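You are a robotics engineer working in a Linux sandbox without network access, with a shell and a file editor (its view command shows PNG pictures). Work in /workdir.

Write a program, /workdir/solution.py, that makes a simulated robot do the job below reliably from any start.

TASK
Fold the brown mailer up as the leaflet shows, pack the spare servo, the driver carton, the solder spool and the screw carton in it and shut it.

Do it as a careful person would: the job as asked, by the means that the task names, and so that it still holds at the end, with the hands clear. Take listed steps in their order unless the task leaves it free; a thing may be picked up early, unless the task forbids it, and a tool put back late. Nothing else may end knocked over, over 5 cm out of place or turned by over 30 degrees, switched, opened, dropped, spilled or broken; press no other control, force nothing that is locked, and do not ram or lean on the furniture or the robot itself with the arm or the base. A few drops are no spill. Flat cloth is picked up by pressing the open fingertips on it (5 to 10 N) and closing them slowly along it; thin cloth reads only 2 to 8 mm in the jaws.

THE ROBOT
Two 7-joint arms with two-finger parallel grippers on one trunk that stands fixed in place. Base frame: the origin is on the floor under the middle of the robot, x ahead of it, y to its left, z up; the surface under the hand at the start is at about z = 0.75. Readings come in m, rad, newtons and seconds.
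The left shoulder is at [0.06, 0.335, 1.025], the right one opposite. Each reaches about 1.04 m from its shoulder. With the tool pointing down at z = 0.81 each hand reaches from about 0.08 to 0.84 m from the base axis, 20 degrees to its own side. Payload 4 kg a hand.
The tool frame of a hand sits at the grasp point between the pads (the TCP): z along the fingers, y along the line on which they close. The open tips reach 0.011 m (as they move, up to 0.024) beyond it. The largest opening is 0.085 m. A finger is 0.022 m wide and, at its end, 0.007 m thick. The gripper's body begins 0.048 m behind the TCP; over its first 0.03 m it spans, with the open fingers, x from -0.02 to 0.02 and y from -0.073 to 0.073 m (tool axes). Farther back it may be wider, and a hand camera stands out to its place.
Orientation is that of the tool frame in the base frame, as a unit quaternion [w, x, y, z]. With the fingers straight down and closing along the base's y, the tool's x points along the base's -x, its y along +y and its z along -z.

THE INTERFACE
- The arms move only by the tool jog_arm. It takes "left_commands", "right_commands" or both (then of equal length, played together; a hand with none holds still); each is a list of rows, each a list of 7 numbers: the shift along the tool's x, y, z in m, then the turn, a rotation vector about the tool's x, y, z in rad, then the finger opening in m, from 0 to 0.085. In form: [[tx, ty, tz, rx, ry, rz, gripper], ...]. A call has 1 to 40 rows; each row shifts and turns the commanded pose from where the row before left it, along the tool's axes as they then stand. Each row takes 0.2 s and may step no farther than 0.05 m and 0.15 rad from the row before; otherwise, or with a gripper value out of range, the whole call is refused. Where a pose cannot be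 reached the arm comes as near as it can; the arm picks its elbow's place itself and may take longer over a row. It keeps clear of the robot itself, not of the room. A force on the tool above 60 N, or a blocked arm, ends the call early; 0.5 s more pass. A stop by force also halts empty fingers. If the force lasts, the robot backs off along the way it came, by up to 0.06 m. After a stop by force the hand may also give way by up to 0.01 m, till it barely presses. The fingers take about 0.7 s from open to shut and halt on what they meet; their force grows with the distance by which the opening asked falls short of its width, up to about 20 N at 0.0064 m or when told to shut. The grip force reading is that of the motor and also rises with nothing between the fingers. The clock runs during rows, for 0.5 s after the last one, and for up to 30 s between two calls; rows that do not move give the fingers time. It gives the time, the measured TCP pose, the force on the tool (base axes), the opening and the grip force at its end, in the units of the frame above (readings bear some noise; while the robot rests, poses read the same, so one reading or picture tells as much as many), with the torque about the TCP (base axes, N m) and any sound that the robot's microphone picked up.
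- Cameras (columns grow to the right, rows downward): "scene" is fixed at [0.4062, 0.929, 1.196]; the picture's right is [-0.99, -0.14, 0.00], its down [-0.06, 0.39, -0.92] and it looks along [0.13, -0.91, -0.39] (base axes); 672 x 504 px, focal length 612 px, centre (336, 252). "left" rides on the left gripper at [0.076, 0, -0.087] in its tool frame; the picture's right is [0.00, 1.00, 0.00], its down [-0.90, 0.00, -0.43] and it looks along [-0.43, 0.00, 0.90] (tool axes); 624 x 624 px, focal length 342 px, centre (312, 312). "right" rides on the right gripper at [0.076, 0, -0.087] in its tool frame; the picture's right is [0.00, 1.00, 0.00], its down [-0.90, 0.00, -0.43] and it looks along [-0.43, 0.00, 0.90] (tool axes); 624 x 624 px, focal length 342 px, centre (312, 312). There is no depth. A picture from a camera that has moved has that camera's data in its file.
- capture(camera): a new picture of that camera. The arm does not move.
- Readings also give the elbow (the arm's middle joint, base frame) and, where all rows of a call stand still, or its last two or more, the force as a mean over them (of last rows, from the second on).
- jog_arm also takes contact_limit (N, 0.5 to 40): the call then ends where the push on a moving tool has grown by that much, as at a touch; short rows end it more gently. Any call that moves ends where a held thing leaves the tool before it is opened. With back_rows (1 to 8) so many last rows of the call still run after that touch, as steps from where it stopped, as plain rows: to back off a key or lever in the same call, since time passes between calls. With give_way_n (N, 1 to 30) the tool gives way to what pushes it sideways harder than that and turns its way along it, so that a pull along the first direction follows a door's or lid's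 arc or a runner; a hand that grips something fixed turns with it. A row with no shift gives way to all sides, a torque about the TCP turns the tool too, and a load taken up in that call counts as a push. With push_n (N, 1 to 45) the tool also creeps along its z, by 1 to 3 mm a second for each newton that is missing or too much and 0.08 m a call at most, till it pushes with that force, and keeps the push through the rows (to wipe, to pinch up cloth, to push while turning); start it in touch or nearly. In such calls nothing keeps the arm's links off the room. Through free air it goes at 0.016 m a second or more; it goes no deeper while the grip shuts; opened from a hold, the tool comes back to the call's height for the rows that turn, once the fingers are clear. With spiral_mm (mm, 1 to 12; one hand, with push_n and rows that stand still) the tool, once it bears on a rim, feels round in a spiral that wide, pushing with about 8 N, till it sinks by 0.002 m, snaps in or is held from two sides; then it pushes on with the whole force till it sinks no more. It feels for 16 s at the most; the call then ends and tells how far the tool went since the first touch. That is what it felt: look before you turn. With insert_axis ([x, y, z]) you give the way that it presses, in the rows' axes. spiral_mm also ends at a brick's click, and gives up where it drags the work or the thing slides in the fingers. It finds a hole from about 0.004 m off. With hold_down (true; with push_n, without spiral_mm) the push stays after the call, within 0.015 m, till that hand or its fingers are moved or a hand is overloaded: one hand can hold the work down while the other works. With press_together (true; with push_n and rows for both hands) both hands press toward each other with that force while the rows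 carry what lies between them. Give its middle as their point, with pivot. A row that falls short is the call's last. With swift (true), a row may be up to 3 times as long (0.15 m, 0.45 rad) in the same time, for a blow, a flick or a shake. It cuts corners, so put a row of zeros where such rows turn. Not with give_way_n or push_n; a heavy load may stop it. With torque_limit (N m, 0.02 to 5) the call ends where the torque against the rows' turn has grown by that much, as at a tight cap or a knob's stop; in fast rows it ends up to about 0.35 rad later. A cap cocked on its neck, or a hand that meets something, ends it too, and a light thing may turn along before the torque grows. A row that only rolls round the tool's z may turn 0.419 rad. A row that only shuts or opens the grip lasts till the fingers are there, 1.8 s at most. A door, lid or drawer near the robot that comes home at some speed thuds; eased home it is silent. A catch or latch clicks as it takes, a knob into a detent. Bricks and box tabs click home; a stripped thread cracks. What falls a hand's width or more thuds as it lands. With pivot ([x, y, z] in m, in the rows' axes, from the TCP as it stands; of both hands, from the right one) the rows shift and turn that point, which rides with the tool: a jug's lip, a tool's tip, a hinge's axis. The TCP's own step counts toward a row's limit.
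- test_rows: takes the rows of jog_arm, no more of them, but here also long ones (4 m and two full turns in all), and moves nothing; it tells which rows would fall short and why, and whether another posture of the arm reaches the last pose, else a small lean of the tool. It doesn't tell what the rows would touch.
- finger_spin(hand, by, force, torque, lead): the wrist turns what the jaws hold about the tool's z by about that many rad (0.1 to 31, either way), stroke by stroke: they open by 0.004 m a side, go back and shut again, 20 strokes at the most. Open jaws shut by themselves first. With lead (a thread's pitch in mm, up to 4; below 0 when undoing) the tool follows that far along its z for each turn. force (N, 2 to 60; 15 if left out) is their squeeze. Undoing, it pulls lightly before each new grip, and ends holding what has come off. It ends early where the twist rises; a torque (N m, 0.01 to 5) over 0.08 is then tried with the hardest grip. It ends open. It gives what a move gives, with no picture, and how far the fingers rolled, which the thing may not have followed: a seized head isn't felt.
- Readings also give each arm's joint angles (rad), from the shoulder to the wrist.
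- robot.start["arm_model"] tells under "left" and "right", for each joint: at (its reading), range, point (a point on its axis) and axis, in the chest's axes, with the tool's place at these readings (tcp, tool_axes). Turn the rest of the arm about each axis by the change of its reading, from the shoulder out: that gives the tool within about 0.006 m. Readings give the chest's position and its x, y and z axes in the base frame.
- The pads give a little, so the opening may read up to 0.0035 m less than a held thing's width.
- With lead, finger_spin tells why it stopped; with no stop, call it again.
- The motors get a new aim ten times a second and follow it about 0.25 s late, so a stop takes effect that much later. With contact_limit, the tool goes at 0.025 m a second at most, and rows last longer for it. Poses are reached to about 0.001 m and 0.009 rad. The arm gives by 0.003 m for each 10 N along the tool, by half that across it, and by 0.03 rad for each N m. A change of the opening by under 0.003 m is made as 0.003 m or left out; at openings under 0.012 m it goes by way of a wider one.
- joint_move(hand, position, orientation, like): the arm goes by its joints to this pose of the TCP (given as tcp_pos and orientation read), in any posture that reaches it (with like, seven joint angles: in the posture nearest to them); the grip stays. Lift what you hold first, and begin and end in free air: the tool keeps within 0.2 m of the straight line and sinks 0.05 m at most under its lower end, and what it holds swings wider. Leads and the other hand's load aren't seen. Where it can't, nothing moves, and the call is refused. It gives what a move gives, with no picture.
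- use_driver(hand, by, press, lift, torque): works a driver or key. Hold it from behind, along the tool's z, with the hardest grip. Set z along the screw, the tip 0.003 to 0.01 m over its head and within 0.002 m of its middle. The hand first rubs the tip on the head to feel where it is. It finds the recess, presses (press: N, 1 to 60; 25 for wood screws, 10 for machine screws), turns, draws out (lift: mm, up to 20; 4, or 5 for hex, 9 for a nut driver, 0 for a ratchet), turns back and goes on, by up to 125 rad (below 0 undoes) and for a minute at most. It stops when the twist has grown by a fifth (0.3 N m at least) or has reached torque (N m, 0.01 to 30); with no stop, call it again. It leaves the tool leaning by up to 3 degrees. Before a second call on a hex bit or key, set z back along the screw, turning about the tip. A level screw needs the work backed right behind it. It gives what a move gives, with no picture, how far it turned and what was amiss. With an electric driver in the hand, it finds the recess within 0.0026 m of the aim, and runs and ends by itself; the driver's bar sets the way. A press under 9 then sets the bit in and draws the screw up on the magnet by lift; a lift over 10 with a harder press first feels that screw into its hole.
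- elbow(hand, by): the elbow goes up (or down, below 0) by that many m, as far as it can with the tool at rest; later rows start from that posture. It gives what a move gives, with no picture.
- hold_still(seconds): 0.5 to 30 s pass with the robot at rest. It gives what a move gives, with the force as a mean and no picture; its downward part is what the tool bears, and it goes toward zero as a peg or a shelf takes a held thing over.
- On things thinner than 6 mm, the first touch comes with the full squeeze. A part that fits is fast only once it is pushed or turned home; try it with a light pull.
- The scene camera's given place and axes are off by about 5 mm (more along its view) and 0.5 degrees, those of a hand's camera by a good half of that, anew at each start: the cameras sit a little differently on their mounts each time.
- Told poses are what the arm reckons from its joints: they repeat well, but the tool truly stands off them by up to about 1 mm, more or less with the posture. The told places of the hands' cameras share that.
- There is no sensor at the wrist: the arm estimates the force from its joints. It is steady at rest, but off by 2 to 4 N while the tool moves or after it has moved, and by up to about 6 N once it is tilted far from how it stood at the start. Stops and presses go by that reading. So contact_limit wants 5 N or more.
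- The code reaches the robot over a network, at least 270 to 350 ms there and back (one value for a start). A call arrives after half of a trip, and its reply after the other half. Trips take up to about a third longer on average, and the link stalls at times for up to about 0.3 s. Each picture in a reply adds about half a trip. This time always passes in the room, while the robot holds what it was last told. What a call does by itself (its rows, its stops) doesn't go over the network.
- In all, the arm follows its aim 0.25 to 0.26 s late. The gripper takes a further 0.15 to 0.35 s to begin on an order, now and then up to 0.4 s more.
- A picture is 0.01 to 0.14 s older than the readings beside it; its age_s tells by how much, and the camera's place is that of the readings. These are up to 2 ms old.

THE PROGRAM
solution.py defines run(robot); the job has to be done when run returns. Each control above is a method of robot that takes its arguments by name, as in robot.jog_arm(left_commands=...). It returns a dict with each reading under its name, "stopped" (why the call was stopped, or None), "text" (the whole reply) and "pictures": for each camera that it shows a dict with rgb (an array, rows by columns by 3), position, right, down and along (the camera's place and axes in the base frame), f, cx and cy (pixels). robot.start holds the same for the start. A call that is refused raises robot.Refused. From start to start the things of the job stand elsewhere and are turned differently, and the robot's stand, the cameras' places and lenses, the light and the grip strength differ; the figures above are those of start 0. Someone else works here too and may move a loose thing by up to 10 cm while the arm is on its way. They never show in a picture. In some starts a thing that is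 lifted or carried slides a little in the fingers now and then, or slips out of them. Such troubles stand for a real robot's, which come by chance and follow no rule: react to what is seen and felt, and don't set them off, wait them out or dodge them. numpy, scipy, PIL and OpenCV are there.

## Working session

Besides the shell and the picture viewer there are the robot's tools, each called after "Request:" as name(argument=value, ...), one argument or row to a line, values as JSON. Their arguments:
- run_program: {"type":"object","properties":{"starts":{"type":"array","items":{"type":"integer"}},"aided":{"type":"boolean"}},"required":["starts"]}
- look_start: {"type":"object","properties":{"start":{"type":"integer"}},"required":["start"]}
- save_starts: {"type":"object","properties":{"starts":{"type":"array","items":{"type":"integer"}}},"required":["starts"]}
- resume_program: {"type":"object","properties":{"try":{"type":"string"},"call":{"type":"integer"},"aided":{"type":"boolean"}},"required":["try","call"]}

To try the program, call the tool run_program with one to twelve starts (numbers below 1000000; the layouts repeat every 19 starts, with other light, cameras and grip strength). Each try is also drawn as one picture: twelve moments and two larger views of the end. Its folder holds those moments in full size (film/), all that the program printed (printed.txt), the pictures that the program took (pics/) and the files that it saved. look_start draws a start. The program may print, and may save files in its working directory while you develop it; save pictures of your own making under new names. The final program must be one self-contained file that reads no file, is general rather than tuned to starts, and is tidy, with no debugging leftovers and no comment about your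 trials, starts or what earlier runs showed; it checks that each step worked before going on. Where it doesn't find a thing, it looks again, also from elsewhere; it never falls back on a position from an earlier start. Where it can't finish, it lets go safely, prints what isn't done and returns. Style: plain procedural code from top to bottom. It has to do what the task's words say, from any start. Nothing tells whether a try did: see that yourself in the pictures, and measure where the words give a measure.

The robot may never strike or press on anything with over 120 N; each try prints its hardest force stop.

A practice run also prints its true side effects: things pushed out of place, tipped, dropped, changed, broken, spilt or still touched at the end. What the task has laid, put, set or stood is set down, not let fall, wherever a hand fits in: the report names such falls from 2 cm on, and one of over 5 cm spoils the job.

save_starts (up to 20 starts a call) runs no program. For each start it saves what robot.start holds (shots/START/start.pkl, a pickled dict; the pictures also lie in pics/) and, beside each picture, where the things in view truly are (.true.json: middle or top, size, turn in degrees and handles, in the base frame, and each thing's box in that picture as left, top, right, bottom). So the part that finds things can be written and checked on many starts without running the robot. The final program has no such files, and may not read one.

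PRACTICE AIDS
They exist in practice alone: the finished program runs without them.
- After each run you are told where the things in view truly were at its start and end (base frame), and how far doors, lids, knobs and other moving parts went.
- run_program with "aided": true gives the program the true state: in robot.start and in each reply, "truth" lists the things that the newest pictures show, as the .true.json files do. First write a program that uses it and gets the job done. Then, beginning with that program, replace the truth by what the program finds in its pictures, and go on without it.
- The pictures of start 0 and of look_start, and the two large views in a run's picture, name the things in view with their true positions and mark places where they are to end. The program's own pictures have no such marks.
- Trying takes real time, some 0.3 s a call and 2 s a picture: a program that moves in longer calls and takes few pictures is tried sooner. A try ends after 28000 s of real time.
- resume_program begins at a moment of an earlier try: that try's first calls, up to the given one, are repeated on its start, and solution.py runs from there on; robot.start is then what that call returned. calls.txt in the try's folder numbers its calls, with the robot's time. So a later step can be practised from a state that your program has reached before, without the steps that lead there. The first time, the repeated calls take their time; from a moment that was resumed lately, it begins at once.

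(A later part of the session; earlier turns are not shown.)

```bash
cd /workdir && cat src/e_place.py src/f_fold.py
```

```text
# ---------------------------------------------------------------- sliding the blank into place

WORK_YAW = -90
# Opposite corners between an ear and a side wall, for the left and the right fingertips.
CAGES = [((su * 130, sv * 55), (-su * 130, -sv * 55)) for su in (-1, 1) for sv in (-1, 1)]
FLAT_OUTLINE = np.vstack([along_outline(panel[3], 14)[0] for name, panel in PANELS.items() if name != 'base'])


def turned_flat(points, yaw):
    return np.asarray(points, float) @ rot(UP, yaw)[:2, :2].T


def best_station(needed, wish, least_x):
    """The place nearest the wished one where the needed points (mailer's frame) have room."""
    places = np.stack(np.meshgrid(np.arange(least_x, 480, 4.0), np.arange(130, 320, 4.0)), -1).reshape(-1, 2)
    lack = np.maximum(0, 6 - room(places[:, None] + turned_flat(needed, WORK_YAW))).max(1)
    return places[np.argmin(20 * lack + np.linalg.norm(places - wish, axis=1))]


def in_corner(corner, yaw, gap):
    """From the blank's middle to shut, upright fingertips that stand a gap off both edges of a corner."""
    normals = turned_flat(np.diag(np.sign(corner)), yaw)
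    return turned_flat(corner, yaw) + (np.abs(normals) @ (11, 7) + gap) @ normals


def cage_margin(cage, yaw, places):
    """By how much both hands have table, room and reach when the blank lies at these places."""
    offsets = [in_corner(corner, yaw, 4) for corner in cage]
    margin = offsets[0][1] - offsets[1][1]
    for hand, offset in zip(HANDS, offsets):
        tip = places + offset
        out = np.linalg.norm(tip - SHOULDERS[hand], axis=-1)
        for limit in (tip[..., 0] - S['edge'] - 8, room(tip) - 12, room(tip + (22, 0)) - 12, out - 230, 730 - out):
            margin = np.minimum(margin, limit)
    return margin


def plan_slides(station):
    """The cheapest way to the station from each state (cage, yaw, x, y) of a grid."""
    axes = (np.arange(-180, 180, 5), station[0] + np.arange(-120, 230, 12), station[1] + np.arange(-300, 230, 12))
    places = np.stack(np.meshgrid(*axes[1:], indexing='ij'), -1)
    cost, allowed = [], []
    for yaw in axes[0]:
        outline = places[:, :, None] + turned_flat(FLAT_OUTLINE, yaw)
        clear, overhang = room(outline).min(2), np.maximum(0, S['edge'] - outline[..., 0].min(2))
        borne = places[..., 0] + turned_flat((0, 45), yaw)[0] > S['edge'] + 45
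        cost.append(1 + (np.maximum(0, 20 - clear) / 4) ** 2 + overhang / 60)
        allowed.append([(cage_margin(cage, yaw, places) > 6) & borne & (clear > -20) for cage in CAGES])
    allowed = np.swapaxes(allowed, 0, 1)
    allowed[:, :, -1] = allowed[:, :, :, -1] = False
    cost = np.broadcast_to(cost, allowed.shape).ravel()
    nodes, links = np.arange(allowed.size).reshape(allowed.shape), []
    steps = [(0, a - 1, b - 1, c - 1) for a, b, c in np.ndindex(3, 3, 3)][14:] + [(k, 0, 0, 0) for k in (1, 2)]
    for step in steps:
        both = allowed & np.roll(allowed, step, (0, 1, 2, 3))
        a, b = nodes[both], np.roll(nodes, step, (0, 1, 2, 3))[both]
        length = np.linalg.norm(np.multiply(step[1:], (16, 12, 12)))
        links.append((a, b, length * (cost[a] + cost[b]) / 2 + 400 * bool(step[0])))
    a, b, weight = map(np.concatenate, zip(*links))
    goals = nodes[:, (WORK_YAW + 180) // 5, 10, 25]
    distance, following, _ = dijkstra(csr_matrix((weight, (a, b)), (nodes.size,) * 2), directed=False,
                                      indices=goals, return_predecessors=True, min_only=True)
    return axes, distance.reshape(nodes.shape), following


def next_slide(plan):
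    """The cage and the path (yaw, x, y) of the first slide from where the blank lies."""
    axes, distance, following = plan
    here = np.array([BOX['yaw'], BOX['x'], BOX['y']])
    away = np.sqrt((3 * wrap(axes[0] - here[0]))[:, None, None] ** 2
                   + (axes[1] - here[1])[:, None] ** 2 + (axes[2] - here[2]) ** 2)
    margins = np.array([cage_margin(cage, here[0], here[1:]) for cage in CAGES]).reshape(-1, 1, 1, 1)
    total = np.where((away < 30) & (margins > -4), distance + 25 * away + 300 * np.maximum(0, -margins), np.inf)
    if not np.isfinite(total.min()):
        raise Trouble('there is no free way to slide the blank')
    node, path = total.argmin(), [here]
    cage = np.unravel_index(node, total.shape)[0]
    while node >= 0 and np.unravel_index(node, total.shape)[0] == cage:
        path.append([axis[i] for axis, i in zip(axes, np.unravel_index(node, total.shape)[1:])])
        node = following[node]
    path = np.array(path)
    path[:, 0] = np.unwrap(path[:, 0], period=360)
    path[1:-1] = (path[:-2] + path[1:-1] + path[2:]) / 3
    return CAGES[cage], path


def caged(cage, path, gap, heights):
    return {hand: [table_pose(*(state[1:] + in_corner(corner, state[0], gap)), height)
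                   for state in path for height in heights] for hand, corner in zip(HANDS, cage)}


def place_blank():
    """Slides the blank, held between two fingertips, to where there is room to fold it.

    The fingertips bear lightly on the table, or they would ride up on the card.
    """
    fingers = [(u, v) for u in (-15, 15) for v in (300, -140)]
    station = best_station(np.vstack([1.03 * FLAT_OUTLINE, fingers]), (370, 150), S['edge'] + 130)
    plan = plan_slides(station)
    for _ in range(12):
        if abs(BOX['x'] - station[0]) < 5 and abs(BOX['y'] - station[1]) < 10 and abs(wrap(BOX['yaw'] - WORK_YAW)) < 4:
            return
        cage, path = next_slide(plan)
        move(caged(cage, path[:1], 7, (130, 50)), settle=1)
        if look():
            path[0] = path[0, 0] + wrap(BOX['yaw'] - path[0, 0]), BOX['x'], BOX['y']
            move(caged(cage, path[:1], 7, (10,)), step=20)
            move(caged(cage, path[:1], 7, (-2, -2)), step=6)
            move(caged(cage, path[:1], 0, (-2,)), step=4)
            move(caged(cage, path, 0, (-2,)), step=22, settle=1)
            BOX.update(zip(('yaw', 'x', 'y'), path[-1]))
            move(caged(cage, path[-1:], 7, (-2, -2, 20)), step=10)
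        move({hand: [raised(hand, 130)] + path for hand, path in overhead().items()}, settle=1)
        look()
    raise Trouble('the blank could not be slid into place')


# ---------------------------------------------------------------- folding
# A side is -1 (left) or 1 (right). One hand holds the mailer down while the other folds.

def hands_for(side):
    """The hand that works on a side, and the one that holds."""
    return HANDS if side < 0 else HANDS[::-1]


def beside(side):
    """Over one side of the mailer, looking down at it."""
    return pose((side * 170, -40, 150), (-side, 0, 0), leaning(side, 0, 30))


def stand_by(paths, creases=None):
    """Goes along paths that depend on the mailer's place, and again if it has moved meanwhile."""
    for _ in range(4):
        move(paths(), settle=1)
        if look(creases):
            return
    raise Trouble('the mailer does not lie still')


def press(hand, at, newtons, against=0):
    """Presses open fingertips on flat card, braced against a push along v; `at` gives the pose for a height."""
    low = 3 + 11 * abs(at(0)[1][2, 0])
    move({hand: [at(low + 45), at(low + 7)]})
    move({hand: [at(low - 6)]}, step=5, settle=1)
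    if S['reply'][hand + '_ft_force'][2] < 6:
        raise Trouble('the holding hand does not bear on the card')
    for _ in range(2):
        excess = S['reply'][hand + '_ft_force'] @ box_frame()[1] - (0, against, newtons)
        move({hand: [shifted(S['aim'][hand], np.clip(excess / (2.4, 2.4, 3.2), -7, 7))]}, step=4, settle=1)


def kink_edge(hand, way, edge, length, u, tail):
    """Pushes on the edge of a flat panel and, keeping the push, lifts it by friction about its crease."""
    def at(v, z):
        return pose((u, way * (v + 11), z), TO_FRONT)

    move({hand: [at(edge + 9, 70), at(edge + 9, 10)]})
    move({hand: [at(edge + 9, -2.5)]}, step=5, settle=1)
    felt = edge
    for _ in range(2):
        move({hand: [at(felt - 10, -2.5)]}, step=5, settle=1)
        felt = np.clip(way * fingertips(hand)[1] - 11, edge - 8, edge + 4)
    arc = [at(felt - length + (length - 10) * c, (length - 6) * s - 1) for s, c in map(sincos, np.linspace(0, 33, 8))]
    move({hand: arc + tail}, step=7)


def on_wall(way, angle, radius, camera, lean=0):
    """Fingertips against the outside of the front (way -1) or back (way 1) wall."""
    s, c = sincos(angle)
    ls, lc = sincos(lean)
    return pose((25, way * (54 + radius * c + 1.5 * s + 11 * lc), 1.5 + radius * s - 1.5 * c - 11 * ls),
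                camera, leaning(0, way, lean))


def fold_front_wall():
    """Card springs back, so each wall is folded well past upright and held there for a while."""
    def holding(z):
        return pose((0, 20, z), TO_BACK, leaning(0, 1, 31), 85)

    move({'left': [holding(150)]})
    stand_by(lambda: {'left': [holding(150)], 'right': [pose((25, -135, 130), TO_FRONT)]})
    for attempt in range(3):
        press('left', holding, 35, 8)
        if BOX.get('front', 0) < 20:
            kink_edge('right', -1, 112, 58, 25, [])
        else:
            move({'right': [pose((25, -135, 60), TO_FRONT), on_wall(-1, BOX['front'] - 25, 42, TO_FRONT)]})
        move({'right': [on_wall(-1, a, 42, TO_FRONT) for a in np.linspace(90, 153 + 3 * attempt, 10)]}, step=8)
        wait(20)
        move({'right': [on_wall(-1, a, 42, TO_FRONT) for a in np.linspace(140, 85, 6)]
              + [pose((25, -100, 45), TO_FRONT), pose((25, -135, 130), TO_FRONT)]}, step=12)
        move({'left': [holding(20), holding(150)]}, settle=1)
        BOX.update({'front': 87, ('front ear', -1): -8, ('front ear', 1): -8})
        look({'front': (0, 110)})
        if BOX['front'] > 68:
            return
    raise Trouble('the front wall does not stay up')


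def lift_flap():
    """Stands the tuck flap up, so that the lid and back wall can be raised by it."""
    def holding(z):
        """One finger is on the base, the other stands before the front wall and keeps the blank from sliding."""
        return pose((0, np.interp(z, (16, 50), (-13, -30)), z), (-1, 0, 0), leaning(1, 0, 30), 85)

    move({'left': [pose((-120, 200, 180), TO_BACK, leaning(0, 1, 10)), pose((-60, 260, 160), TO_FRONT)]})
    for _ in range(3):
        move({'left': [pose((0, 270, 140), TO_FRONT)], 'right': [holding(130)]})
        press('right', holding, 16)
        kink_edge('left', 1, 269.5, 55, 0, [pose((0, 240, 24), TO_FRONT), pose((0, 217, 26), TO_FRONT)])
        move({'left': [pose((0, 262, 30), TO_FRONT), pose((0, 266, 80), TO_FRONT)]}, step=15)
        move({'right': [holding(16), holding(50), holding(120)]})
        BOX['flap'] = 56
        move({'left': [pose((-40, 240, 170), (1, 0, 0), opening=66)], 'right': [on_side_panel(130)]}, settle=1)
        look({'flap': (0, 90), 'lid': (0, 40)})
        if BOX['flap'] > 30:
            return
    raise Trouble('the tuck flap did not come up')


def on_side_panel(z):
    return pose((168, 0, z), (-1, 0, 0), leaning(1, 0, 30), 70)


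def raise_back_wall():
    """Pinches the flap and swings it, taut, about the back wall's crease."""
    def on_flap(angle, opening=0):
        lean = np.interp(angle, (100, 145), (0, 15))
        (s, c), (ls, lc) = sincos(angle), sincos(lean)
        return pose((25, 54 + 163 * c - 22 * ls, 163 * s + 22 * lc), (1, 0, 0), leaning(0, -1, lean), opening)

    press('right', on_side_panel, 26)
    move({'left': [pose((25, 232, z), (1, 0, 0), opening=66) for z in (80, 22)]})
    move({'left': [on_flap(0, 30), on_flap(0)]}, step=5, settle=4)
    if grip_width('left') < 1:
        raise Trouble('the tuck flap was not caught')
    move({'left': [on_flap(a) for a in np.arange(5, 131, 5)]}, step=18)
    wait(2)
    move({'left': [on_flap(a) for a in np.arange(124, 75, -6)]}, step=20)
    move({'left': [on_flap(76, 50)] * 4 + [shifted(on_flap(76, 50), (0, 0, 70))]})


def fold_back_wall():
    def behind(v, z, lean=20):
        return pose((25, v, z), TO_BACK, leaning(0, 1, lean))

    for attempt in range(3):
        arc = [on_wall(1, angle, radius, TO_BACK, lean)
               for angle, radius, lean in ((85, 48, 20), (100, 47, 18), (120, 45, 8), (135, 45, 0), (147, 45, 0))]
        move({'left': [pose((25, 110, 255), (1, 0, 0)), behind(200, 230, 0), behind(180, 70)]})
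        move({'left': arc}, step=10)
        move({'left': [on_wall(1, angle, 45, TO_BACK) for angle in (155, 162 + 2 * attempt)]}, step=5)
        wait(25)
        move({'left': arc[::-1] + [behind(110, 70)]}, step=10)
        move({'left': [behind(170, 90), pose((-190, 170, 150), TO_BACK), beside(-1)]})
        move({'right': [on_side_panel(20), on_side_panel(100), beside(1)]}, settle=1)
        BOX.update({'back': 91, 'lid': 1, 'flap': 4, ('back ear', -1): -24, ('back ear', 1): -24})
        look({'back': (0, 110), 'front': (60, 110)})
        if BOX['back'] > 78:
            return LOOSE.update(back=(74, 98), lid=(-6, 6))
        if BOX['back'] < 55:
            break
        press('right', on_side_panel, 26)
        move({'left': [pose((-170, 60, 255), (1, 0, 0))]})
    raise Trouble('the back wall does not stay up')


def on_front_wall(side, height=0, opening=0, back=0):
    """The holding hand astride the front wall, while a side is worked on."""
    s, c = sincos(30)
    slant = min(back, 60) * sincos(BOX['front'])[1]
    return pose((-side * (16 + back * s), -54 - slant, 8.5 + height + back * c),
                (side, 0, 0), leaning(-side, 0, 30), opening)


def take_hold(side):
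    """Pinches the front wall, slides the mailer to where that side has room, and presses it down."""
    worker, keeper = hands_for(side)
    for _ in range(3):
        stand_by(lambda: {keeper: [on_front_wall(side, 2, 30, 130)], worker: [beside(side)]}, {'front': (65, 105)})
        move({keeper: [on_front_wall(side, 2, 30, back) for back in (70, 8, 0)]}, step=20)
        move({keeper: [on_front_wall(side, 2)]}, settle=4)
        if 1 < grip_width(keeper) < 6:
            break
        let_go(side)
    else:
        raise Trouble('the front wall was not caught')
    needed = [(u, v) for u in (-95, 95) for v in (-70, 0, 100, 200)]
    for s in (-1, 1):
        out = 100 if BOX.get(('outer', s), 0) > 80 else 234 if s == side else 210
        needed += [(s * out, v) for v in range(-56, 57, 14)] + [(s * (out - 22), v) for v in (-100, -80, 80, 100)]
    here = np.array([BOX['x'], BOX['y'], BOX['yaw']])
    way = np.r_[best_station(needed, (378, 335 if side > 0 else 170), max(372, S['edge'] + 85)) - here[:2], wrap(WORK_YAW - here[2])]
    path = []
    for t in np.linspace(0, 1, 2 + int(np.linalg.norm(way * (1, 1, 3)) / 14)):
        BOX.update(zip(('x', 'y', 'yaw'), here + t * way), front=90)
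        path.append((on_front_wall(side, 2), beside(side)))
    move({keeper: [p[0] for p in path], worker: [p[1] for p in path]})
    move({keeper: [on_front_wall(side, -7)]}, step=4, settle=1)
    look(hands=[worker])


def let_go(side):
    worker, keeper = hands_for(side)
    move({keeper: [on_front_wall(side, 1)] + [on_front_wall(side, 1, 26)] * 3
          + [on_front_wall(side, 2, 26, back) for back in (60, 130)]}, step=25)
    move({keeper: [beside(-side)], worker: [beside(side)]}, settle=1)


def fold_ears(side):
    """Kinks both ears of a side inward, then drives open fingers between them to fold them far over."""
    worker = hands_for(side)[0]
    ears = ('front ear', side), ('back ear', side)

    def at(out, v, z=14, opening=0):
        return pose((side * out, v, z), (-side, 0, 0), leaning(side, 0, 55), opening)

    def kink(way):
        return [at(74 + 38 * c, way * (62 - 38 * s)) for s, c in map(sincos, (0, 20, 40, 55))]

    for _ in range(2):
        move({worker: [at(150, -95, 80), at(112, -90)]})
        move({worker: kink(-1)}, step=10)
        move({worker: [at(110, -50), at(150, -50, 22), at(150, 94, 22), at(112, 94)]}, step=25)
        move({worker: kink(1)}, step=10)
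        move({worker: [at(110, 50), at(150, 50, 22), at(150, 0, 22, 70)]}, step=25, settle=2)
        move({worker: [at(115, 0, 14, 70), at(90, 0, 14, 44), at(70, 0, 14, 44), at(50, 0, 14, 50)]}, step=8)
        wait(3)
        move({worker: [at(120, 0, 14, 50), at(160, 0, 60, 50)]}, step=15)
        move({worker: [beside(side)]}, settle=1)
        BOX.update(dict.fromkeys(ears, 87))
        look(dict.fromkeys(ears, (-28, 92)), [worker])
        if min(BOX[ear] for ear in ears) > 30:
            return BOX.update(dict.fromkeys(ears, 87))
    raise Trouble('an ear does not stay folded in')


def by_lid(side, out, v, opening=46):
    """Open fingers that reach in from a side, level with the lid's wing."""
    return pose((side * (out + 6), 57 + v, 100), (-side, 0, 0), leaning(side, 0, 55), opening)


def right_back_wall(side):
    """Nudges the back wall upright; while it leans back, its ears keep the side walls from locking."""
    worker = hands_for(side)[0]
    move({worker: [by_lid(side, 150, 8), by_lid(side, 80, 8)]})
    move({worker: [by_lid(side, 80, -38)]}, step=10, settle=15)
    move({worker: [by_lid(side, 80, -4), by_lid(side, 150, -4), beside(side)]}, step=15)


def roll_side(side):
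    """Sweeps a side wall up, rolls its inner wall over the ears and pinches the tabs into their slots."""
    worker, keeper = hands_for(side)
    chain = {('outer', side): 90, ('top', side): 80, ('inner', side): 100}

    def at(out, z, lean, opening, across, along, v, nod):
        """Puts a point of the hand, given from between the fingertips, at (out, z)."""
        (s, c), (ns, nc) = sincos(lean), sincos(nod)
        return pose((side * (out + across * c - along * s), v, z - across * s - along * c),
                    TO_FRONT, (-side * s * nc, ns, -c * nc), opening)

    def under(out, z, opening=0):
        return at(out, z, 40, opening, opening / 2 + 13, 6, -8, 0)

    def astride(out, z, opening, lean=0, v=15, nod=15):
        return at(out, z, lean, opening, -opening / 2, 0, v, nod)

    def tipped(angle):
        """The holding hand, tipping the mailer about its far edge so that a finger fits under this side."""
        origin, axes = box_frame()
        place, tool, _ = on_front_wall(side)
        edge, turn = origin + axes @ (-side * 83, 0, 0), rot(axes @ (0, -side, 0), angle)
        return edge + turn @ (place - edge), turn @ tool, 0

    for _ in range(3):
        right_back_wall(side)
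        move({worker: [under(215, 90)], keeper: [on_front_wall(side, -3), tipped(0)]})
        move({worker: [under(222, z) for z in (60, 40, 22)], keeper: [tipped(a) for a in (2, 4, 6)]}, step=20, settle=1)
        move({worker: [under(185, 22)]}, step=15)
        move({keeper: [tipped(a) for a in (4, 2, 0)] + [on_front_wall(side, -4), on_front_wall(side, -7)]})
        move({worker: [under(83 + 92 * sincos(a)[1], 1.5 + 92 * sincos(a)[0], np.interp(a, (70, 80, 90), (0, 15, 36)))
                       for a in range(20, 111, 10)]}, step=10)
        move({worker: [astride(85, 48, 36, 38, -4, 3), astride(85, 40, 40, 20, 6, 10), astride(85, 25, 46)]}, step=5)
        move({worker: [astride(85, 13, 38)]}, step=4, settle=2)
        move({worker: [astride(85, 13, 26), astride(85, 14, 18), astride(83, 15, 8), astride(79.5, 16, 0)]},
             step=2, settle=8)
        shut = grip_width(worker) < 11.5
        move({worker: [astride(89, 16, 20)]}, step=5, settle=4)
        move({worker: [astride(90, 50, 22, 0, 5), astride(90, 95, 22, 0, -10)]}, step=20)
        move({worker: [beside(side)]}, settle=1)
        BOX.update(chain)
        look({('outer', side): (0, 95)}, [worker])
        if shut and BOX['outer', side] > 80:
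            return BOX.update(chain)
    raise Trouble('a side wall does not lock in its slots')


def fold_wing(side):
    """Pushes a lid wing forward and round, then squeezes it flat on the lid so that it stays square."""
    worker = hands_for(side)[0]

    def at(out, v, opening=46):
        return by_lid(side, out, v, opening)

    for _ in range(2):
        move({worker: [at(150, -40), at(150, 52), at(106, 52)]})
        move({worker: [at(72 + 34 * c, 30 - 34 * s) for s, c in map(sincos, (0, 20, 40, 60, 75, 90))]
              + [at(55, -3), at(38, -3)]}, step=8)
        move({worker: [at(38, -2, 0)]}, settle=16)
        doubled = grip_width(worker) > 4.5
        move({worker: [at(38, -3)] * 4 + [at(80, -5), at(150, -10)]}, step=12)
        move({worker: [beside(side)]}, settle=1)
        BOX['wing', side] = 95
        look({('wing', side): (0, 95)}, [worker])
        if doubled and BOX['wing', side] > 40:
            return BOX.update({('wing', side): 95})
    raise Trouble('a lid wing does not stay folded')


def lean_lid_back(side):
    """Takes the lid back by its flap; this creases the flap and clears the opening."""
    worker = hands_for(side)[0]

    def on_flap(back, lean, opening=0, above=0):
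        (s, c), (ls, lc) = sincos(back), sincos(lean)
        return pose((0, 57 + 105 * s - 33 * ls, 59.5 + 105 * c + 33 * lc + above),
                    (-side, 0, 0), leaning(0, -1, lean), opening)

    for _ in range(2):
        move({worker: [pose((side * 170, 20, 250), (-side, 0, 0), opening=70), on_flap(2, 0, 70, 50), on_flap(2, 0, 70)]})
        move({worker: [on_flap(2, 0)]}, settle=5)
        move({worker: list(map(on_flap, np.linspace(10, 85, 9), np.linspace(3, 25, 9)))
              + list(map(on_flap, np.linspace(80, 42, 5), np.linspace(24, 14, 5)))}, step=12)
        move({worker: [on_flap(42, 14, 50)] * 4
              + [on_flap(42, 8, 50, 60), pose((side * 170, 60, 230), (-side, 0, 0)), beside(side)]}, settle=1)
        BOX.update(lid=-42, flap=56)
        look({'lid': (-70, 10), 'flap': (0, 80)}, [worker])
        if BOX['lid'] < -25:
            return LOOSE.update(lid=(-60, -20), flap=(35, 75))
    raise Trouble('the lid does not stay back')
```

```bash
cd /workdir && cat src/g_pack.py src/h_shut.py src/y_run.py steps.py dev.py mk.py
```

```text
# ---------------------------------------------------------------- packing

# Each spare's length and height, and its place in the mailer.
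SPARES = {'spare servo': (54, 20, (-28, 23)), 'driver carton': (50, 17, (-30, -17)),
          'solder spool': (40, 18, (30, 23)), 'screw carton': (48, 17, (30, -17))}
BOARD = 6
SEARCH_POSTS = [(400, -130), (490, -130), (340, -190), (420, 20)]


def spare_colours(view, name):
    """The pixels of a spare's bright mark, those of all its colours, and those of the picking board."""
    red, green, blue = np.moveaxis(np.log(view['rgb'] + 4), 2, 0)
    a, b, tint = red - green, blue - green, view['warmth'] - S['table warmth'][view['hand']]
    light = green - np.percentile(green, 80)
    marks = {'spare servo': (a > 0.12) & (b > 0.25), 'driver carton': (a > 0.6) & (b > -0.3),
             'solder spool': (a < -0.55) & (b < -0.3), 'screw carton': (a < -0.25) & (b > 0.2)}
    label = cv2.morphologyEx(np.uint8(marks['screw carton']), cv2.MORPH_CLOSE, np.ones((45, 45))) > 0
    bodies = {'spare servo': (light < -0.75) & (np.abs(a) < 0.2) & (tint < 0.1),
              'driver carton': (light > -0.45) & (tint < -0.05) & (a > -0.15) & (b < 0.1) & ~label}
    return marks[name], marks[name] | bodies.get(name, False), (a < -0.3) & (np.abs(b + 0.08) < 0.15)


def find_spare(view, name, near, radius, floor=BOARD):
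    """The likeliest patch of a spare's colours: its middle, long axis, length and what it lies on."""
    xs, ys = (c + np.arange(-radius, radius, 1.0) for c in near)
    mark, body, board = (top_view(view, np.float32(mask), xs, ys, TABLE + floor + SPARES[name][1]) > 0.5
                         for mask in spare_colours(view, name))
    body = cv2.morphologyEx(np.uint8(body & (xs > S['edge'])[:, None]), cv2.MORPH_CLOSE, np.ones((3, 3)))
    patches = []
    for outline in cv2.findContours(body, cv2.RETR_EXTERNAL, cv2.CHAIN_APPROX_SIMPLE)[0]:
        patch = cv2.drawContours(np.zeros_like(body), [outline], 0, 1, -1) if cv2.contourArea(outline) > 450 else 0 * body
        if (patch & body).sum() > 400 and 25 < max(cv2.minAreaRect(outline)[1]) < 78:
            marked = (patch & mark).sum() > 80
            patches.append((np.linalg.norm(np.argwhere(patch).mean(0) - radius) - 1000 * marked, len(patches), patch))
    if not patches:
        return None
    rank, _, patch = min(patches)
    axes = np.linalg.eigh(np.cov(np.argwhere(patch & mark if rank < 0 else patch).T))[1]
    low, high = np.percentile(np.argwhere(patch) @ axes, (0.3, 99.7), axis=0)
    around = cv2.dilate(patch, np.ones((17, 17))) > patch
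    return {'middle': axes @ (low + high) / 2 + (xs[0], ys[0]), 'axis': axes[:, 1], 'length': (high - low)[1] + 1,
            'marked': rank < 0, 'floor': BOARD * (board[around].mean() > 0.3)}


def in_mailer(point):
    origin, axes = box_frame()
    return (np.abs((point - origin[:2]) @ axes[:2, :2]) < (75, 53)).all()


def over_slot(u, v, z, lean=0, opening=0, width=0):
    """Over a place in the mailer, leaning toward its middle so that the knuckles clear the side wall."""
    place, tool, _ = pose((u, v, z), TO_FRONT, leaning(-np.sign(u), 0, lean), width or opening)
    return place, tool, opening


def is_packed(name):
    move({'right': [raised('right', 110), over_slot(0, 20, 150, opening=85)]}, settle=1)
    spare = find_spare(take_view('right'), name, (BOX['x'], BOX['y']), 80, 3)
    return spare is not None and in_mailer(spare['middle'])


def locate_spare(name):
    """Looks for a spare on the table, from several places if need be, and then from right above it."""
    for trusting in (False, True):
        for post in SEARCH_POSTS:
            move({'right': [raised('right', 130), table_pose(*post, 300, 85)]}, settle=1)
            spare = find_spare(take_view('right'), name, S.get(name, post), 330)
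            if spare is None or not (spare['marked'] or trusting) or in_mailer(spare['middle']):
                continue
            move({'right': [table_pose(*(spare['middle'] + (76, 0)), 130, 85)]}, settle=1)
            spare = find_spare(take_view('right'), name, spare['middle'], 150)
            if spare is not None and not in_mailer(spare['middle']):
                S[name] = spare['middle']
                return spare
    raise Trouble(f'the {name} was not found')


def lower(hand, goal, newtons=6):
    """Goes straight to a pose unless it touches something first. Tells by how much it fell short."""
    start = S['aim'][hand]
    track = [between(hand, start, goal, t) for t in np.linspace(0, 1, 1 + rows_needed(hand, start, goal, 5, 3))]
    take_reply(S['robot'].jog_arm(**{hand + '_commands': list(map(row_between, track, track[1:]))}, contact_limit=newtons))
    S['aim'][hand] = goal
    if S['reply']['stopped'] or 'out of reach' in S['reply']['text']:
        S['aim'] = {hand: (*measured(hand), aim[2]) for hand, aim in S['aim'].items()}
    return np.linalg.norm(S['aim'][hand][0] - goal[0])


def pick_up(name):
    """Takes a spare by its ends. Tells how high over its underside the fingertips are, or None."""
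    length, height, _ = SPARES[name]
    spare = locate_spare(name)
    axis = (0, 1) if name == 'solder spool' and spare['marked'] else spare['axis']
    azimuth = (np.degrees(np.arctan2(axis[1], axis[0])) + 70) % 180 + 20

    def at(z, opening=length + 14):
        return (*table_pose(*spare['middle'], spare['floor'] + z, length, azimuth)[:2], opening)

    move({'right': [at(110), at(height + 22)]}, settle=1)
    again = find_spare(take_view('right'), name, spare['middle'], 60, spare['floor'])
    if again is None or np.linalg.norm(again['middle'] - spare['middle']) > 9:
        return None
    short = lower('right', at(8))
    if short < 4:
        move({'right': [at(8 + short, 0)]}, settle=5)
        if grip_width('right') > 12:
            return 8 + short
    move({'right': [at(8 + short)] * 4 + [at(60)]})


def put_in(name, grip_height):
    """Carries the held spare over the side wall and sets it down by touch."""
    u, v = SPARES[name][2]
    width = grip_width('right')

    def at(u, v, z, lean=8, opening=0):
        return over_slot(u, v, z, lean, opening, width)

    for path in ([raised('right', 55)], [raised('right', 85), at(170, -20, 85, 0)], [at(u, -15, 85, 0), at(u, v, 80), at(u, v, 58)]):
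        move({'right': path}, step=30)
        if grip_width('right') < 12:
            return
    lower('right', at(u, v, grip_height + width / 14))
    move({'right': [shifted(S['aim']['right'], opening=width + 5)]}, settle=4)
    move({'right': [at(0.7 * u, v, 70, 8, width + 5), at(0.7 * u, -15, 110, 0, width + 5)]})


def pack():
    move({'left': [pose((-230, -40, 190), (1, 0, 0), leaning(-1, 0, 15))]})
    waiting = list(SPARES)
    for _ in range(12):
        name = waiting.pop(0)
        grip_height = pick_up(name)
        if grip_height is not None:
            put_in(name, grip_height)
        if grip_height is None or not is_packed(name):
            waiting.append(name)
        if not waiting:
            return
    raise Trouble('not packed: ' + ', '.join(waiting))


# ---------------------------------------------------------------- shutting
# Points are (v, z). The left hand's back finger guides the lid while its front finger folds the flap.

LID_CREASE = np.array([55, 59.5])


def along_and_out(angle):
    """For a panel tipped forward from upright: the way along it, and the way out of its outer face."""
    s, c = sincos(angle)
    return np.array([-s, c]), np.array([c, s])


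def back_finger_at(point, opening, lean):
    return pose((-10, *(point - opening / 2 * along_and_out(lean)[1])), (1, 0, 0), leaning(0, -1, lean), opening)


def behind_crease(lid, lean, overlap):
    """The back finger reaches down behind the crease between lid and flap."""
    up, out = along_and_out(lean)
    return back_finger_at(LID_CREASE + (2, 0) + 105 * along_and_out(lid)[0] + 1.5 * out - overlap * up, 85, lean)


def on_lid(lid, distance, opening, lean):
    along, out = along_and_out(lid)
    return back_finger_at(LID_CREASE + distance * along + 1.5 * out, opening, lean)


def folding_flap(lid, flap, radius, lean=18):
    """One fingertip on the lid and the other on the flap."""
    (along, out), (flap_along, flap_out) = along_and_out(lid), along_and_out(lid + flap)
    gap = 105 * along - 1.5 * out + radius * flap_along + 1.5 * flap_out
    distance, opening = np.linalg.solve(np.column_stack([along, -along_and_out(lean)[1]]), gap)
    return on_lid(lid, distance, min(opening, 85), lean)


def on_side_wall(out, z):
    return pose((out, -12, z), TO_FRONT, leaning(1, 0, 30))


def shut_lid():
    """Tips the lid forward, folds its flap in behind the front wall and presses it home."""
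    stand_by(lambda: {side: [beside(s)] for side, s in zip(HANDS, (-1, 1))})
    first = behind_crease(BOX['lid'], -8, 10)
    move({'right': [on_side_wall(115, 110), on_side_wall(89, 68)],
          'left': [pose((-170, 60, 250), (1, 0, 0), opening=85), shifted(first, (0, 25, 70)), shifted(first, (0, 25, 0))]})
    move({'right': [on_side_wall(85.5, 61), on_side_wall(83, 53)]}, step=3, settle=1)
    move({'left': [first] + [behind_crease(*p) for p in ((-25, -6, 13), (-10, -4, 15), (5, -2, 16), (20, 0, 15))]
          + [on_lid(lid, distance, 85, 0) for lid, distance in ((35, 93), (45, 96), (53, 98))]}, step=10)
    move({'left': [on_lid(53, 98, 65, 0)] + [on_lid(53, 98, 48, 0)] * 3 + [on_lid(53, 98, 48, 6)]}, step=5)
    move({'left': [folding_flap(53, 60, 44, 15), folding_flap(53, 75, 44), folding_flap(53, 90, 43)]}, step=3, settle=2)
    move({'left': [folding_flap(53, 102, 42), folding_flap(53, 113, 40)]}, step=3, settle=2)
    move({'left': [folding_flap(57, 113, 38), folding_flap(61, 112, 36), folding_flap(65, 110, 33)]}, step=3, settle=2)
    move({'left': [on_lid(*p) for p in ((68, 55, 70, 15), (72, 62, 85, 10), (80, 72, 85, 4), (88, 80, 85, 0), (94, 82, 85, 0))]},
         step=4, settle=2)
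    move({'left': [raised('left', 160), beside(-1)], 'right': [on_side_wall(89, 68), beside(1)]}, settle=1)
    BOX.update(lid=91, flap=90)
    LOOSE.clear()
    look({'lid': (-40, 92), 'flap': (30, 110)})

def run(robot):
    S.update(robot=robot, reply=robot.start, clicks=0)
    for step in STEPS: step()
STEPS=['survey(); log(" edge",S["edge"],_truth())','place_blank()','fold_front_wall()','lift_flap()','raise_back_wall()','fold_back_wall()',
'take_hold(-1); fold_ears(-1); let_go(-1)','take_hold(1); fold_ears(1); let_go(1)','take_hold(-1); roll_side(-1); let_go(-1)','take_hold(1); roll_side(1)','fold_wing(1); let_go(1)',
'take_hold(-1); fold_wing(-1)','lean_lid_back(-1); let_go(-1); look()','pack()','shut_lid()']

# ======== DEV ONLY ========
import pickle, zlib, base64, time, json, traceback
np.set_printoptions(suppress=True, precision=1, linewidth=200)
_LOG = open('log.txt', 'w'); _T = {}; _N = [0]
def log(*a): print(*a, file=_LOG, flush=True)
_KEY = {'front':'front wall','back':'back wall','lid':'lid','flap':'tuck flap','outer':'outer wall','top':'wall top','inner':'inner wall','wing':'lid wing','front ear':'front ear','back ear':'back ear'}
def _tname(k): return 'brown mailer '+(_KEY[k] if isinstance(k,str) else ('left ' if k[1]<0 else 'right ')+_KEY[k[0]])
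def _short(n): return 'LID' if n.endswith(' lid') else ''.join(w[0] for w in n.split()[2:]).upper()
_LAST={}
def _truth():
    m=_T.get('brown mailer'); s=''
    if m and 'x' in BOX:
        d=(np.array([BOX['x'],BOX['y'],750])-1000*np.array(m['centre']))@box_frame()[1]
        s=f"err {d[0]:.1f},{d[1]:.1f},{wrap(BOX['yaw']-m['yaw']):.1f}"+(f" tilt{m['tilt']}" if m['tilt']>1 else '')
    now={_short(n):round(t['now']) for n,t in sorted(_T.items()) if 'now' in t and n.startswith('brown')}
    s+=' | '+' '.join(f'{k}={v}' for k,v in now.items() if abs(v-_LAST.get(k,0))>1)
    _LAST.update({k:v for k,v in now.items() if abs(v-_LAST.get(k,0))>1})
    return s
class _Robot:
    def __init__(s,r): s.r=r; s.start=r.start; s.Refused=r.Refused
    def __getattr__(s,n):
        def f(**k):
            r=getattr(s.r,n)(**k); _N[0]+=1
            _T.update({t['name']:t for t in r.get('truth',[])})
            if n=='jog_arm':
                ex=[l for l in r['text'].split('\n') if not l.startswith(('left_','right_','chest','time','left joints','right joints','hardest','stops so'))]
                if ex and 'contact_limit' not in k: log(f'   !!{_N[0]}',' | '.join(ex).replace('; the commanded pose is now the measured one','').replace('the held thing left the tool','LTT')[:200])
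                if r['right_elbow'][1]<-0.335: log('   ELBOW',_N[0],r['right_elbow'])
            if n=='elbow': log(f"   lift{_N[0]} {k['hand']} {S['reply'][k['hand']+'_elbow'][1]:.2f}>{r[k['hand']+'_elbow'][1]:.2f} dt{r['time']-S['reply']['time']:.1f} Fz",*[f"{S['reply'][h+'_ft_force'][2]:.0f}>{r[h+'_ft_force'][2]:.0f}" for h in HANDS])
            return r
        return f
_Q=[]
_fit=fit_mailer
def fit_mailer(v,c):
    q=_fit(v,c); _Q.append(round(q,2))
    if len(_Q)==1:
        ims=[]
        for view in v:
            im=np.uint8(view['rgb'][...,::-1]).copy(); sh=mailer_shape(BOX); i,t,n,seen=edge_matches(view,sh,2.5,'card'); P=project(view,rim_points(sh))
            good=set(i[np.abs(((P[i]-t)*n).sum(1))<1.5]) if len(i) else set()
            for j in seen: cv2.circle(im,tuple(map(int,P[j].round())),2,(0,200,0) if j in good else (0,0,255),-1)
            ims.append(im)
        cv2.imwrite(f'look{_N[0]:03d}.jpg',np.hstack(ims))
    return q
_look=look
def look(creases=None,hands=HANDS):
    _Q.clear(); _T.clear()
    try: r=_look(creases,hands)
    finally:
        log(f" look@{_N[0]} q{[float(q) for q in _Q]} ({BOX['x']:.0f},{BOX['y']:.0f},{BOX['yaw']:.0f})",' '.join(f"{_short(_tname(k))}~{BOX.get(k,0):.0f}" for k in {**LOOSE,**(creases or {})}),_truth())
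    return r
_press=press
def press(h,*a):
    _press(h,*a); log('  press',h,S['reply'][h+'_ft_force']@box_frame()[1],fingertips(h))
_kink=kink_edge
def kink_edge(h,*a):
    _kink(h,*a); log('  kinked',*[f"{fingertips(h)} F{S['reply'][h+'_ft_force']@box_frame()[1]}" for h in HANDS])
_gw=grip_width
def grip_width(h):
    import sys
    f=sys._getframe(1).f_code.co_name
    if f not in('fingertips','peek','<listcomp>','put_in') and not(f=='take_hold' and 2<_gw(h)<4): log(f'  g {f} {_gw(h):.1f}')
    return _gw(h)
def peek(tag='',cams=('scene',)):
    for c in cams: S['robot'].capture(camera=c)
    log(' peek',tag,_truth(),*[f"{h[0]}:{fingertips(h)} F{np.array(S['reply'][h+'_ft_force'])@box_frame()[1]} g{grip_width(h):.1f}" for h in HANDS])
_move=move; _PK=[]
def move(paths,*a,**k):
    import sys
    _move(paths,*a,**k)
    f=sys._getframe(1)
    if f.f_code.co_name in _PK: peek(f'{f.f_code.co_name[:6]}{f.f_lineno-f.f_code.co_firstlineno}',_CAMS)
_CAMS=['scene']
_fs=find_spare
def find_spare(view,name,near,radius,*a):
    r=_fs(view,name,near,radius,*a); t=_T.get(name); s='none'
    if r and t:
        A=rot(UP,t['yaw'])[:2,:2]; e=(r['middle']-1000*np.array(t['centre'][:2]))@A
        s=f"err{e} yaw{(np.degrees(np.arctan2(*r['axis'][::-1]))-t['yaw']+90)%180-90:.0f} L{r['length']:.0f} m{int(r['marked'])} f{r['floor']}"
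    if t and (radius==80 or not r): s+=f" true{(1000*np.array(t['centre'])-box_frame()[0])@box_frame()[1]} {t['yaw']:.0f} tilt{t['tilt']}"
    log(f'  {name[:6]}@{_N[0]} r{radius}',s); return r
_lo=lower
def lower(h,*a):
    r=_lo(h,*a); log(f'  lower {r:.1f}',S['reply'][h+'_ft_force']); return r
def run(robot):
    S.update(robot=_Robot(robot), reply=robot.start)
    if STATE:
        s,b,_N[0]=pickle.loads(zlib.decompress(base64.b64decode(STATE))); LOOSE.update(s.pop('loose',{})); S.update(s); BOX.update(b); S['room']=S['room'].astype(np.float32)
    try:
        for k,step in enumerate(STEPS):
            if k<FIRST: continue
            s={k:v for k,v in S.items() if k not in('robot','reply')}
            s['loose']=dict(LOOSE)
            if 'room' in s: s['room']=np.clip(np.round(s['room']),-120,120).astype(np.int8)
            open(f'state{k}.txt','wb').write(base64.b64encode(zlib.compress(pickle.dumps((s,dict(BOX),_N[0])))))
            log(f"#{k} {step} call {_N[0]} t={S['reply']['time']:.0f}")
            exec(step)
        log('END t=',S['reply']['time'])
    except Exception as e:
        log('FAIL',_N[0],traceback.format_exc()[-500:] if not isinstance(e,Trouble) else e); print('FAIL',e)
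        try: peek('fail',('scene','left','right'))
        except Exception: pass
"mk.py [last] | mk.py last RUN first : dev build"
import sys,glob
src=''.join(open(f).read() for f in sorted(glob.glob('src/[a-x]_*.py')))
last=int(sys.argv[1]) if len(sys.argv)>1 else 99
state,first='',0
if len(sys.argv)>2:
    first=int(sys.argv[3]); d=glob.glob(f'runs/{sys.argv[2]}*')[0]; state=open(f'{d}/state{first}.txt').read()
    print(d,[l for l in open(f'{d}/log.txt') if l.startswith(f'#{first} ')])
open('solution.py','w').write(src+open('dev.py').read()+open('steps.py').read()+f'\nSTEPS=STEPS[:{last+1}]\nFIRST={first}\nSTATE={state!r}\n')
compile(open('solution.py').read(),'s','exec')
```

```bash
cd /workdir; cat lg.py ed.py; ls runs | tail -8; python3 lg.py 053_start12; python3 lg.py 053_start14
```

```text
import sys,glob,re
for d in sorted(glob.glob(f'runs/{sys.argv[1]}*'),key=lambda s:int(s.split('start')[-1])):
    print('==',d); last=None;n=0
    try: L=open(d+'/log.txt').read().split('\n')
    except: print('no log'); continue
    if len(sys.argv)>2:
        k=[i for i,l in enumerate(L) if l.startswith(f'#{sys.argv[2]} ')]; L=L[k[0]:] if k else L[-4:]
    for l in L:
        l=l.replace(' hand out of reach, approached as far as the arm can','-OOR').replace(' (1 is at the shoulder)','').replace('; the commanded pose is now the measured one','')
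        key=re.sub(r'[\d.]+','',l) if l.startswith('   ') else None
        if key and key==last: n+=1; continue
        if n: print(f'      (+{n} alike)')
        n=0; last=key
        if l: print(l[:230])
def sub(p,*pairs):
    p='/workdir/src/'+p if p[1]=='_' else p
    s=open(p).read()
    for a,b in pairs:
        assert a in s,(p,a); s=s.replace(a,b)
    open(p,'w').write(s)
def cut(p,start,end,new):
    p='/workdir/src/'+p; s=open(p).read(); a=s.index(start); b=s.index(end,a+1) if end else len(s)
    open(p,'w').write(s[:a]+new+s[b:])
050_start7
051_start0
051_start1
051_start13
052_start0
053_start0
053_start12
053_start14
== runs/053_start12
#0 survey(); log(" edge",S["edge"],_truth()) call 0 t=0
 edge 288.0 err 0.2,0.5,-0.1 | 
#1 place_blank() call 28 t=71
 look@33 q[0.93] (491,140,-156)  err -0.5,0.6,-0.1 | 
 look@41 q[0.94] (422,155,-90)  err 0.8,0.3,-0.2 | 
#2 fold_front_wall() call 41 t=93
 look@45 q[0.99] (423,155,-90)  err 0.8,0.7,-0.3 | 
  press left [-1.6  4.5 28.1] [-2.6 21.4  7.8]
  kinked [-2.3 21.8  7.7] F[-1.2  5.4 27.2] [  26.9 -116.7   25.3] F[  1.3 -13.8   0.9]
   !!55 stopped in row 3 (left hand): the force on the tool passed its limit at 60 N (the readings are from after the stop)
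FAIL 55 a move was stopped: stopped in row 3 (left hand): the force on the tool passed its limit at 60 N (the readings are from after the stop)
 peek fail err 0.8,-0.3,-0.3 | FW=10 l:[-2.3 22.9  8.6] F[-0.3 -0.3  0.4] g85.2 r:[  27.5 -111.3   30.2] F[ 1.  -0.2  0.1] g0.0
== runs/053_start14
#0 survey(); log(" edge",S["edge"],_truth()) call 0 t=0
 edge 186.0 err 0.1,-0.9,0.7 | 
#1 place_blank() call 27 t=53
 look@32 q[0.8] (358,238,-83)  err 0.4,-0.7,0.1 | 
 look@40 q[0.87] (342,199,-89)  err 0.5,0.3,0.7 | 
#2 fold_front_wall() call 40 t=72
 look@44 q[0.98] (342,201,-89)  err -1.2,0.4,0.7 | 
  press left [-0.4  5.9 34.1] [ 1.1 20.3  8.3]
  kinked [ 1.2 20.9  8.2] F[-0.4  6.9 33.3] [  24.1 -116.2   27.2] F[  0.6 -14.5   2. ]
   !!54 stopped in row 3 (left hand): the force on the tool passed its limit at 60 N (the readings are from after the stop)
FAIL 54 a move was stopped: stopped in row 3 (left hand): the force on the tool passed its limit at 60 N (the readings are from after the stop)
 peek fail err -1.2,-0.6,-0.3 | FW=11 l:[ 1.9 21.5  8.7] F[-0.7  0.2  2.5] g85.2 r:[  24.8 -109.4   33.7] F[-1.   0.2 -0.8] g0.0
```

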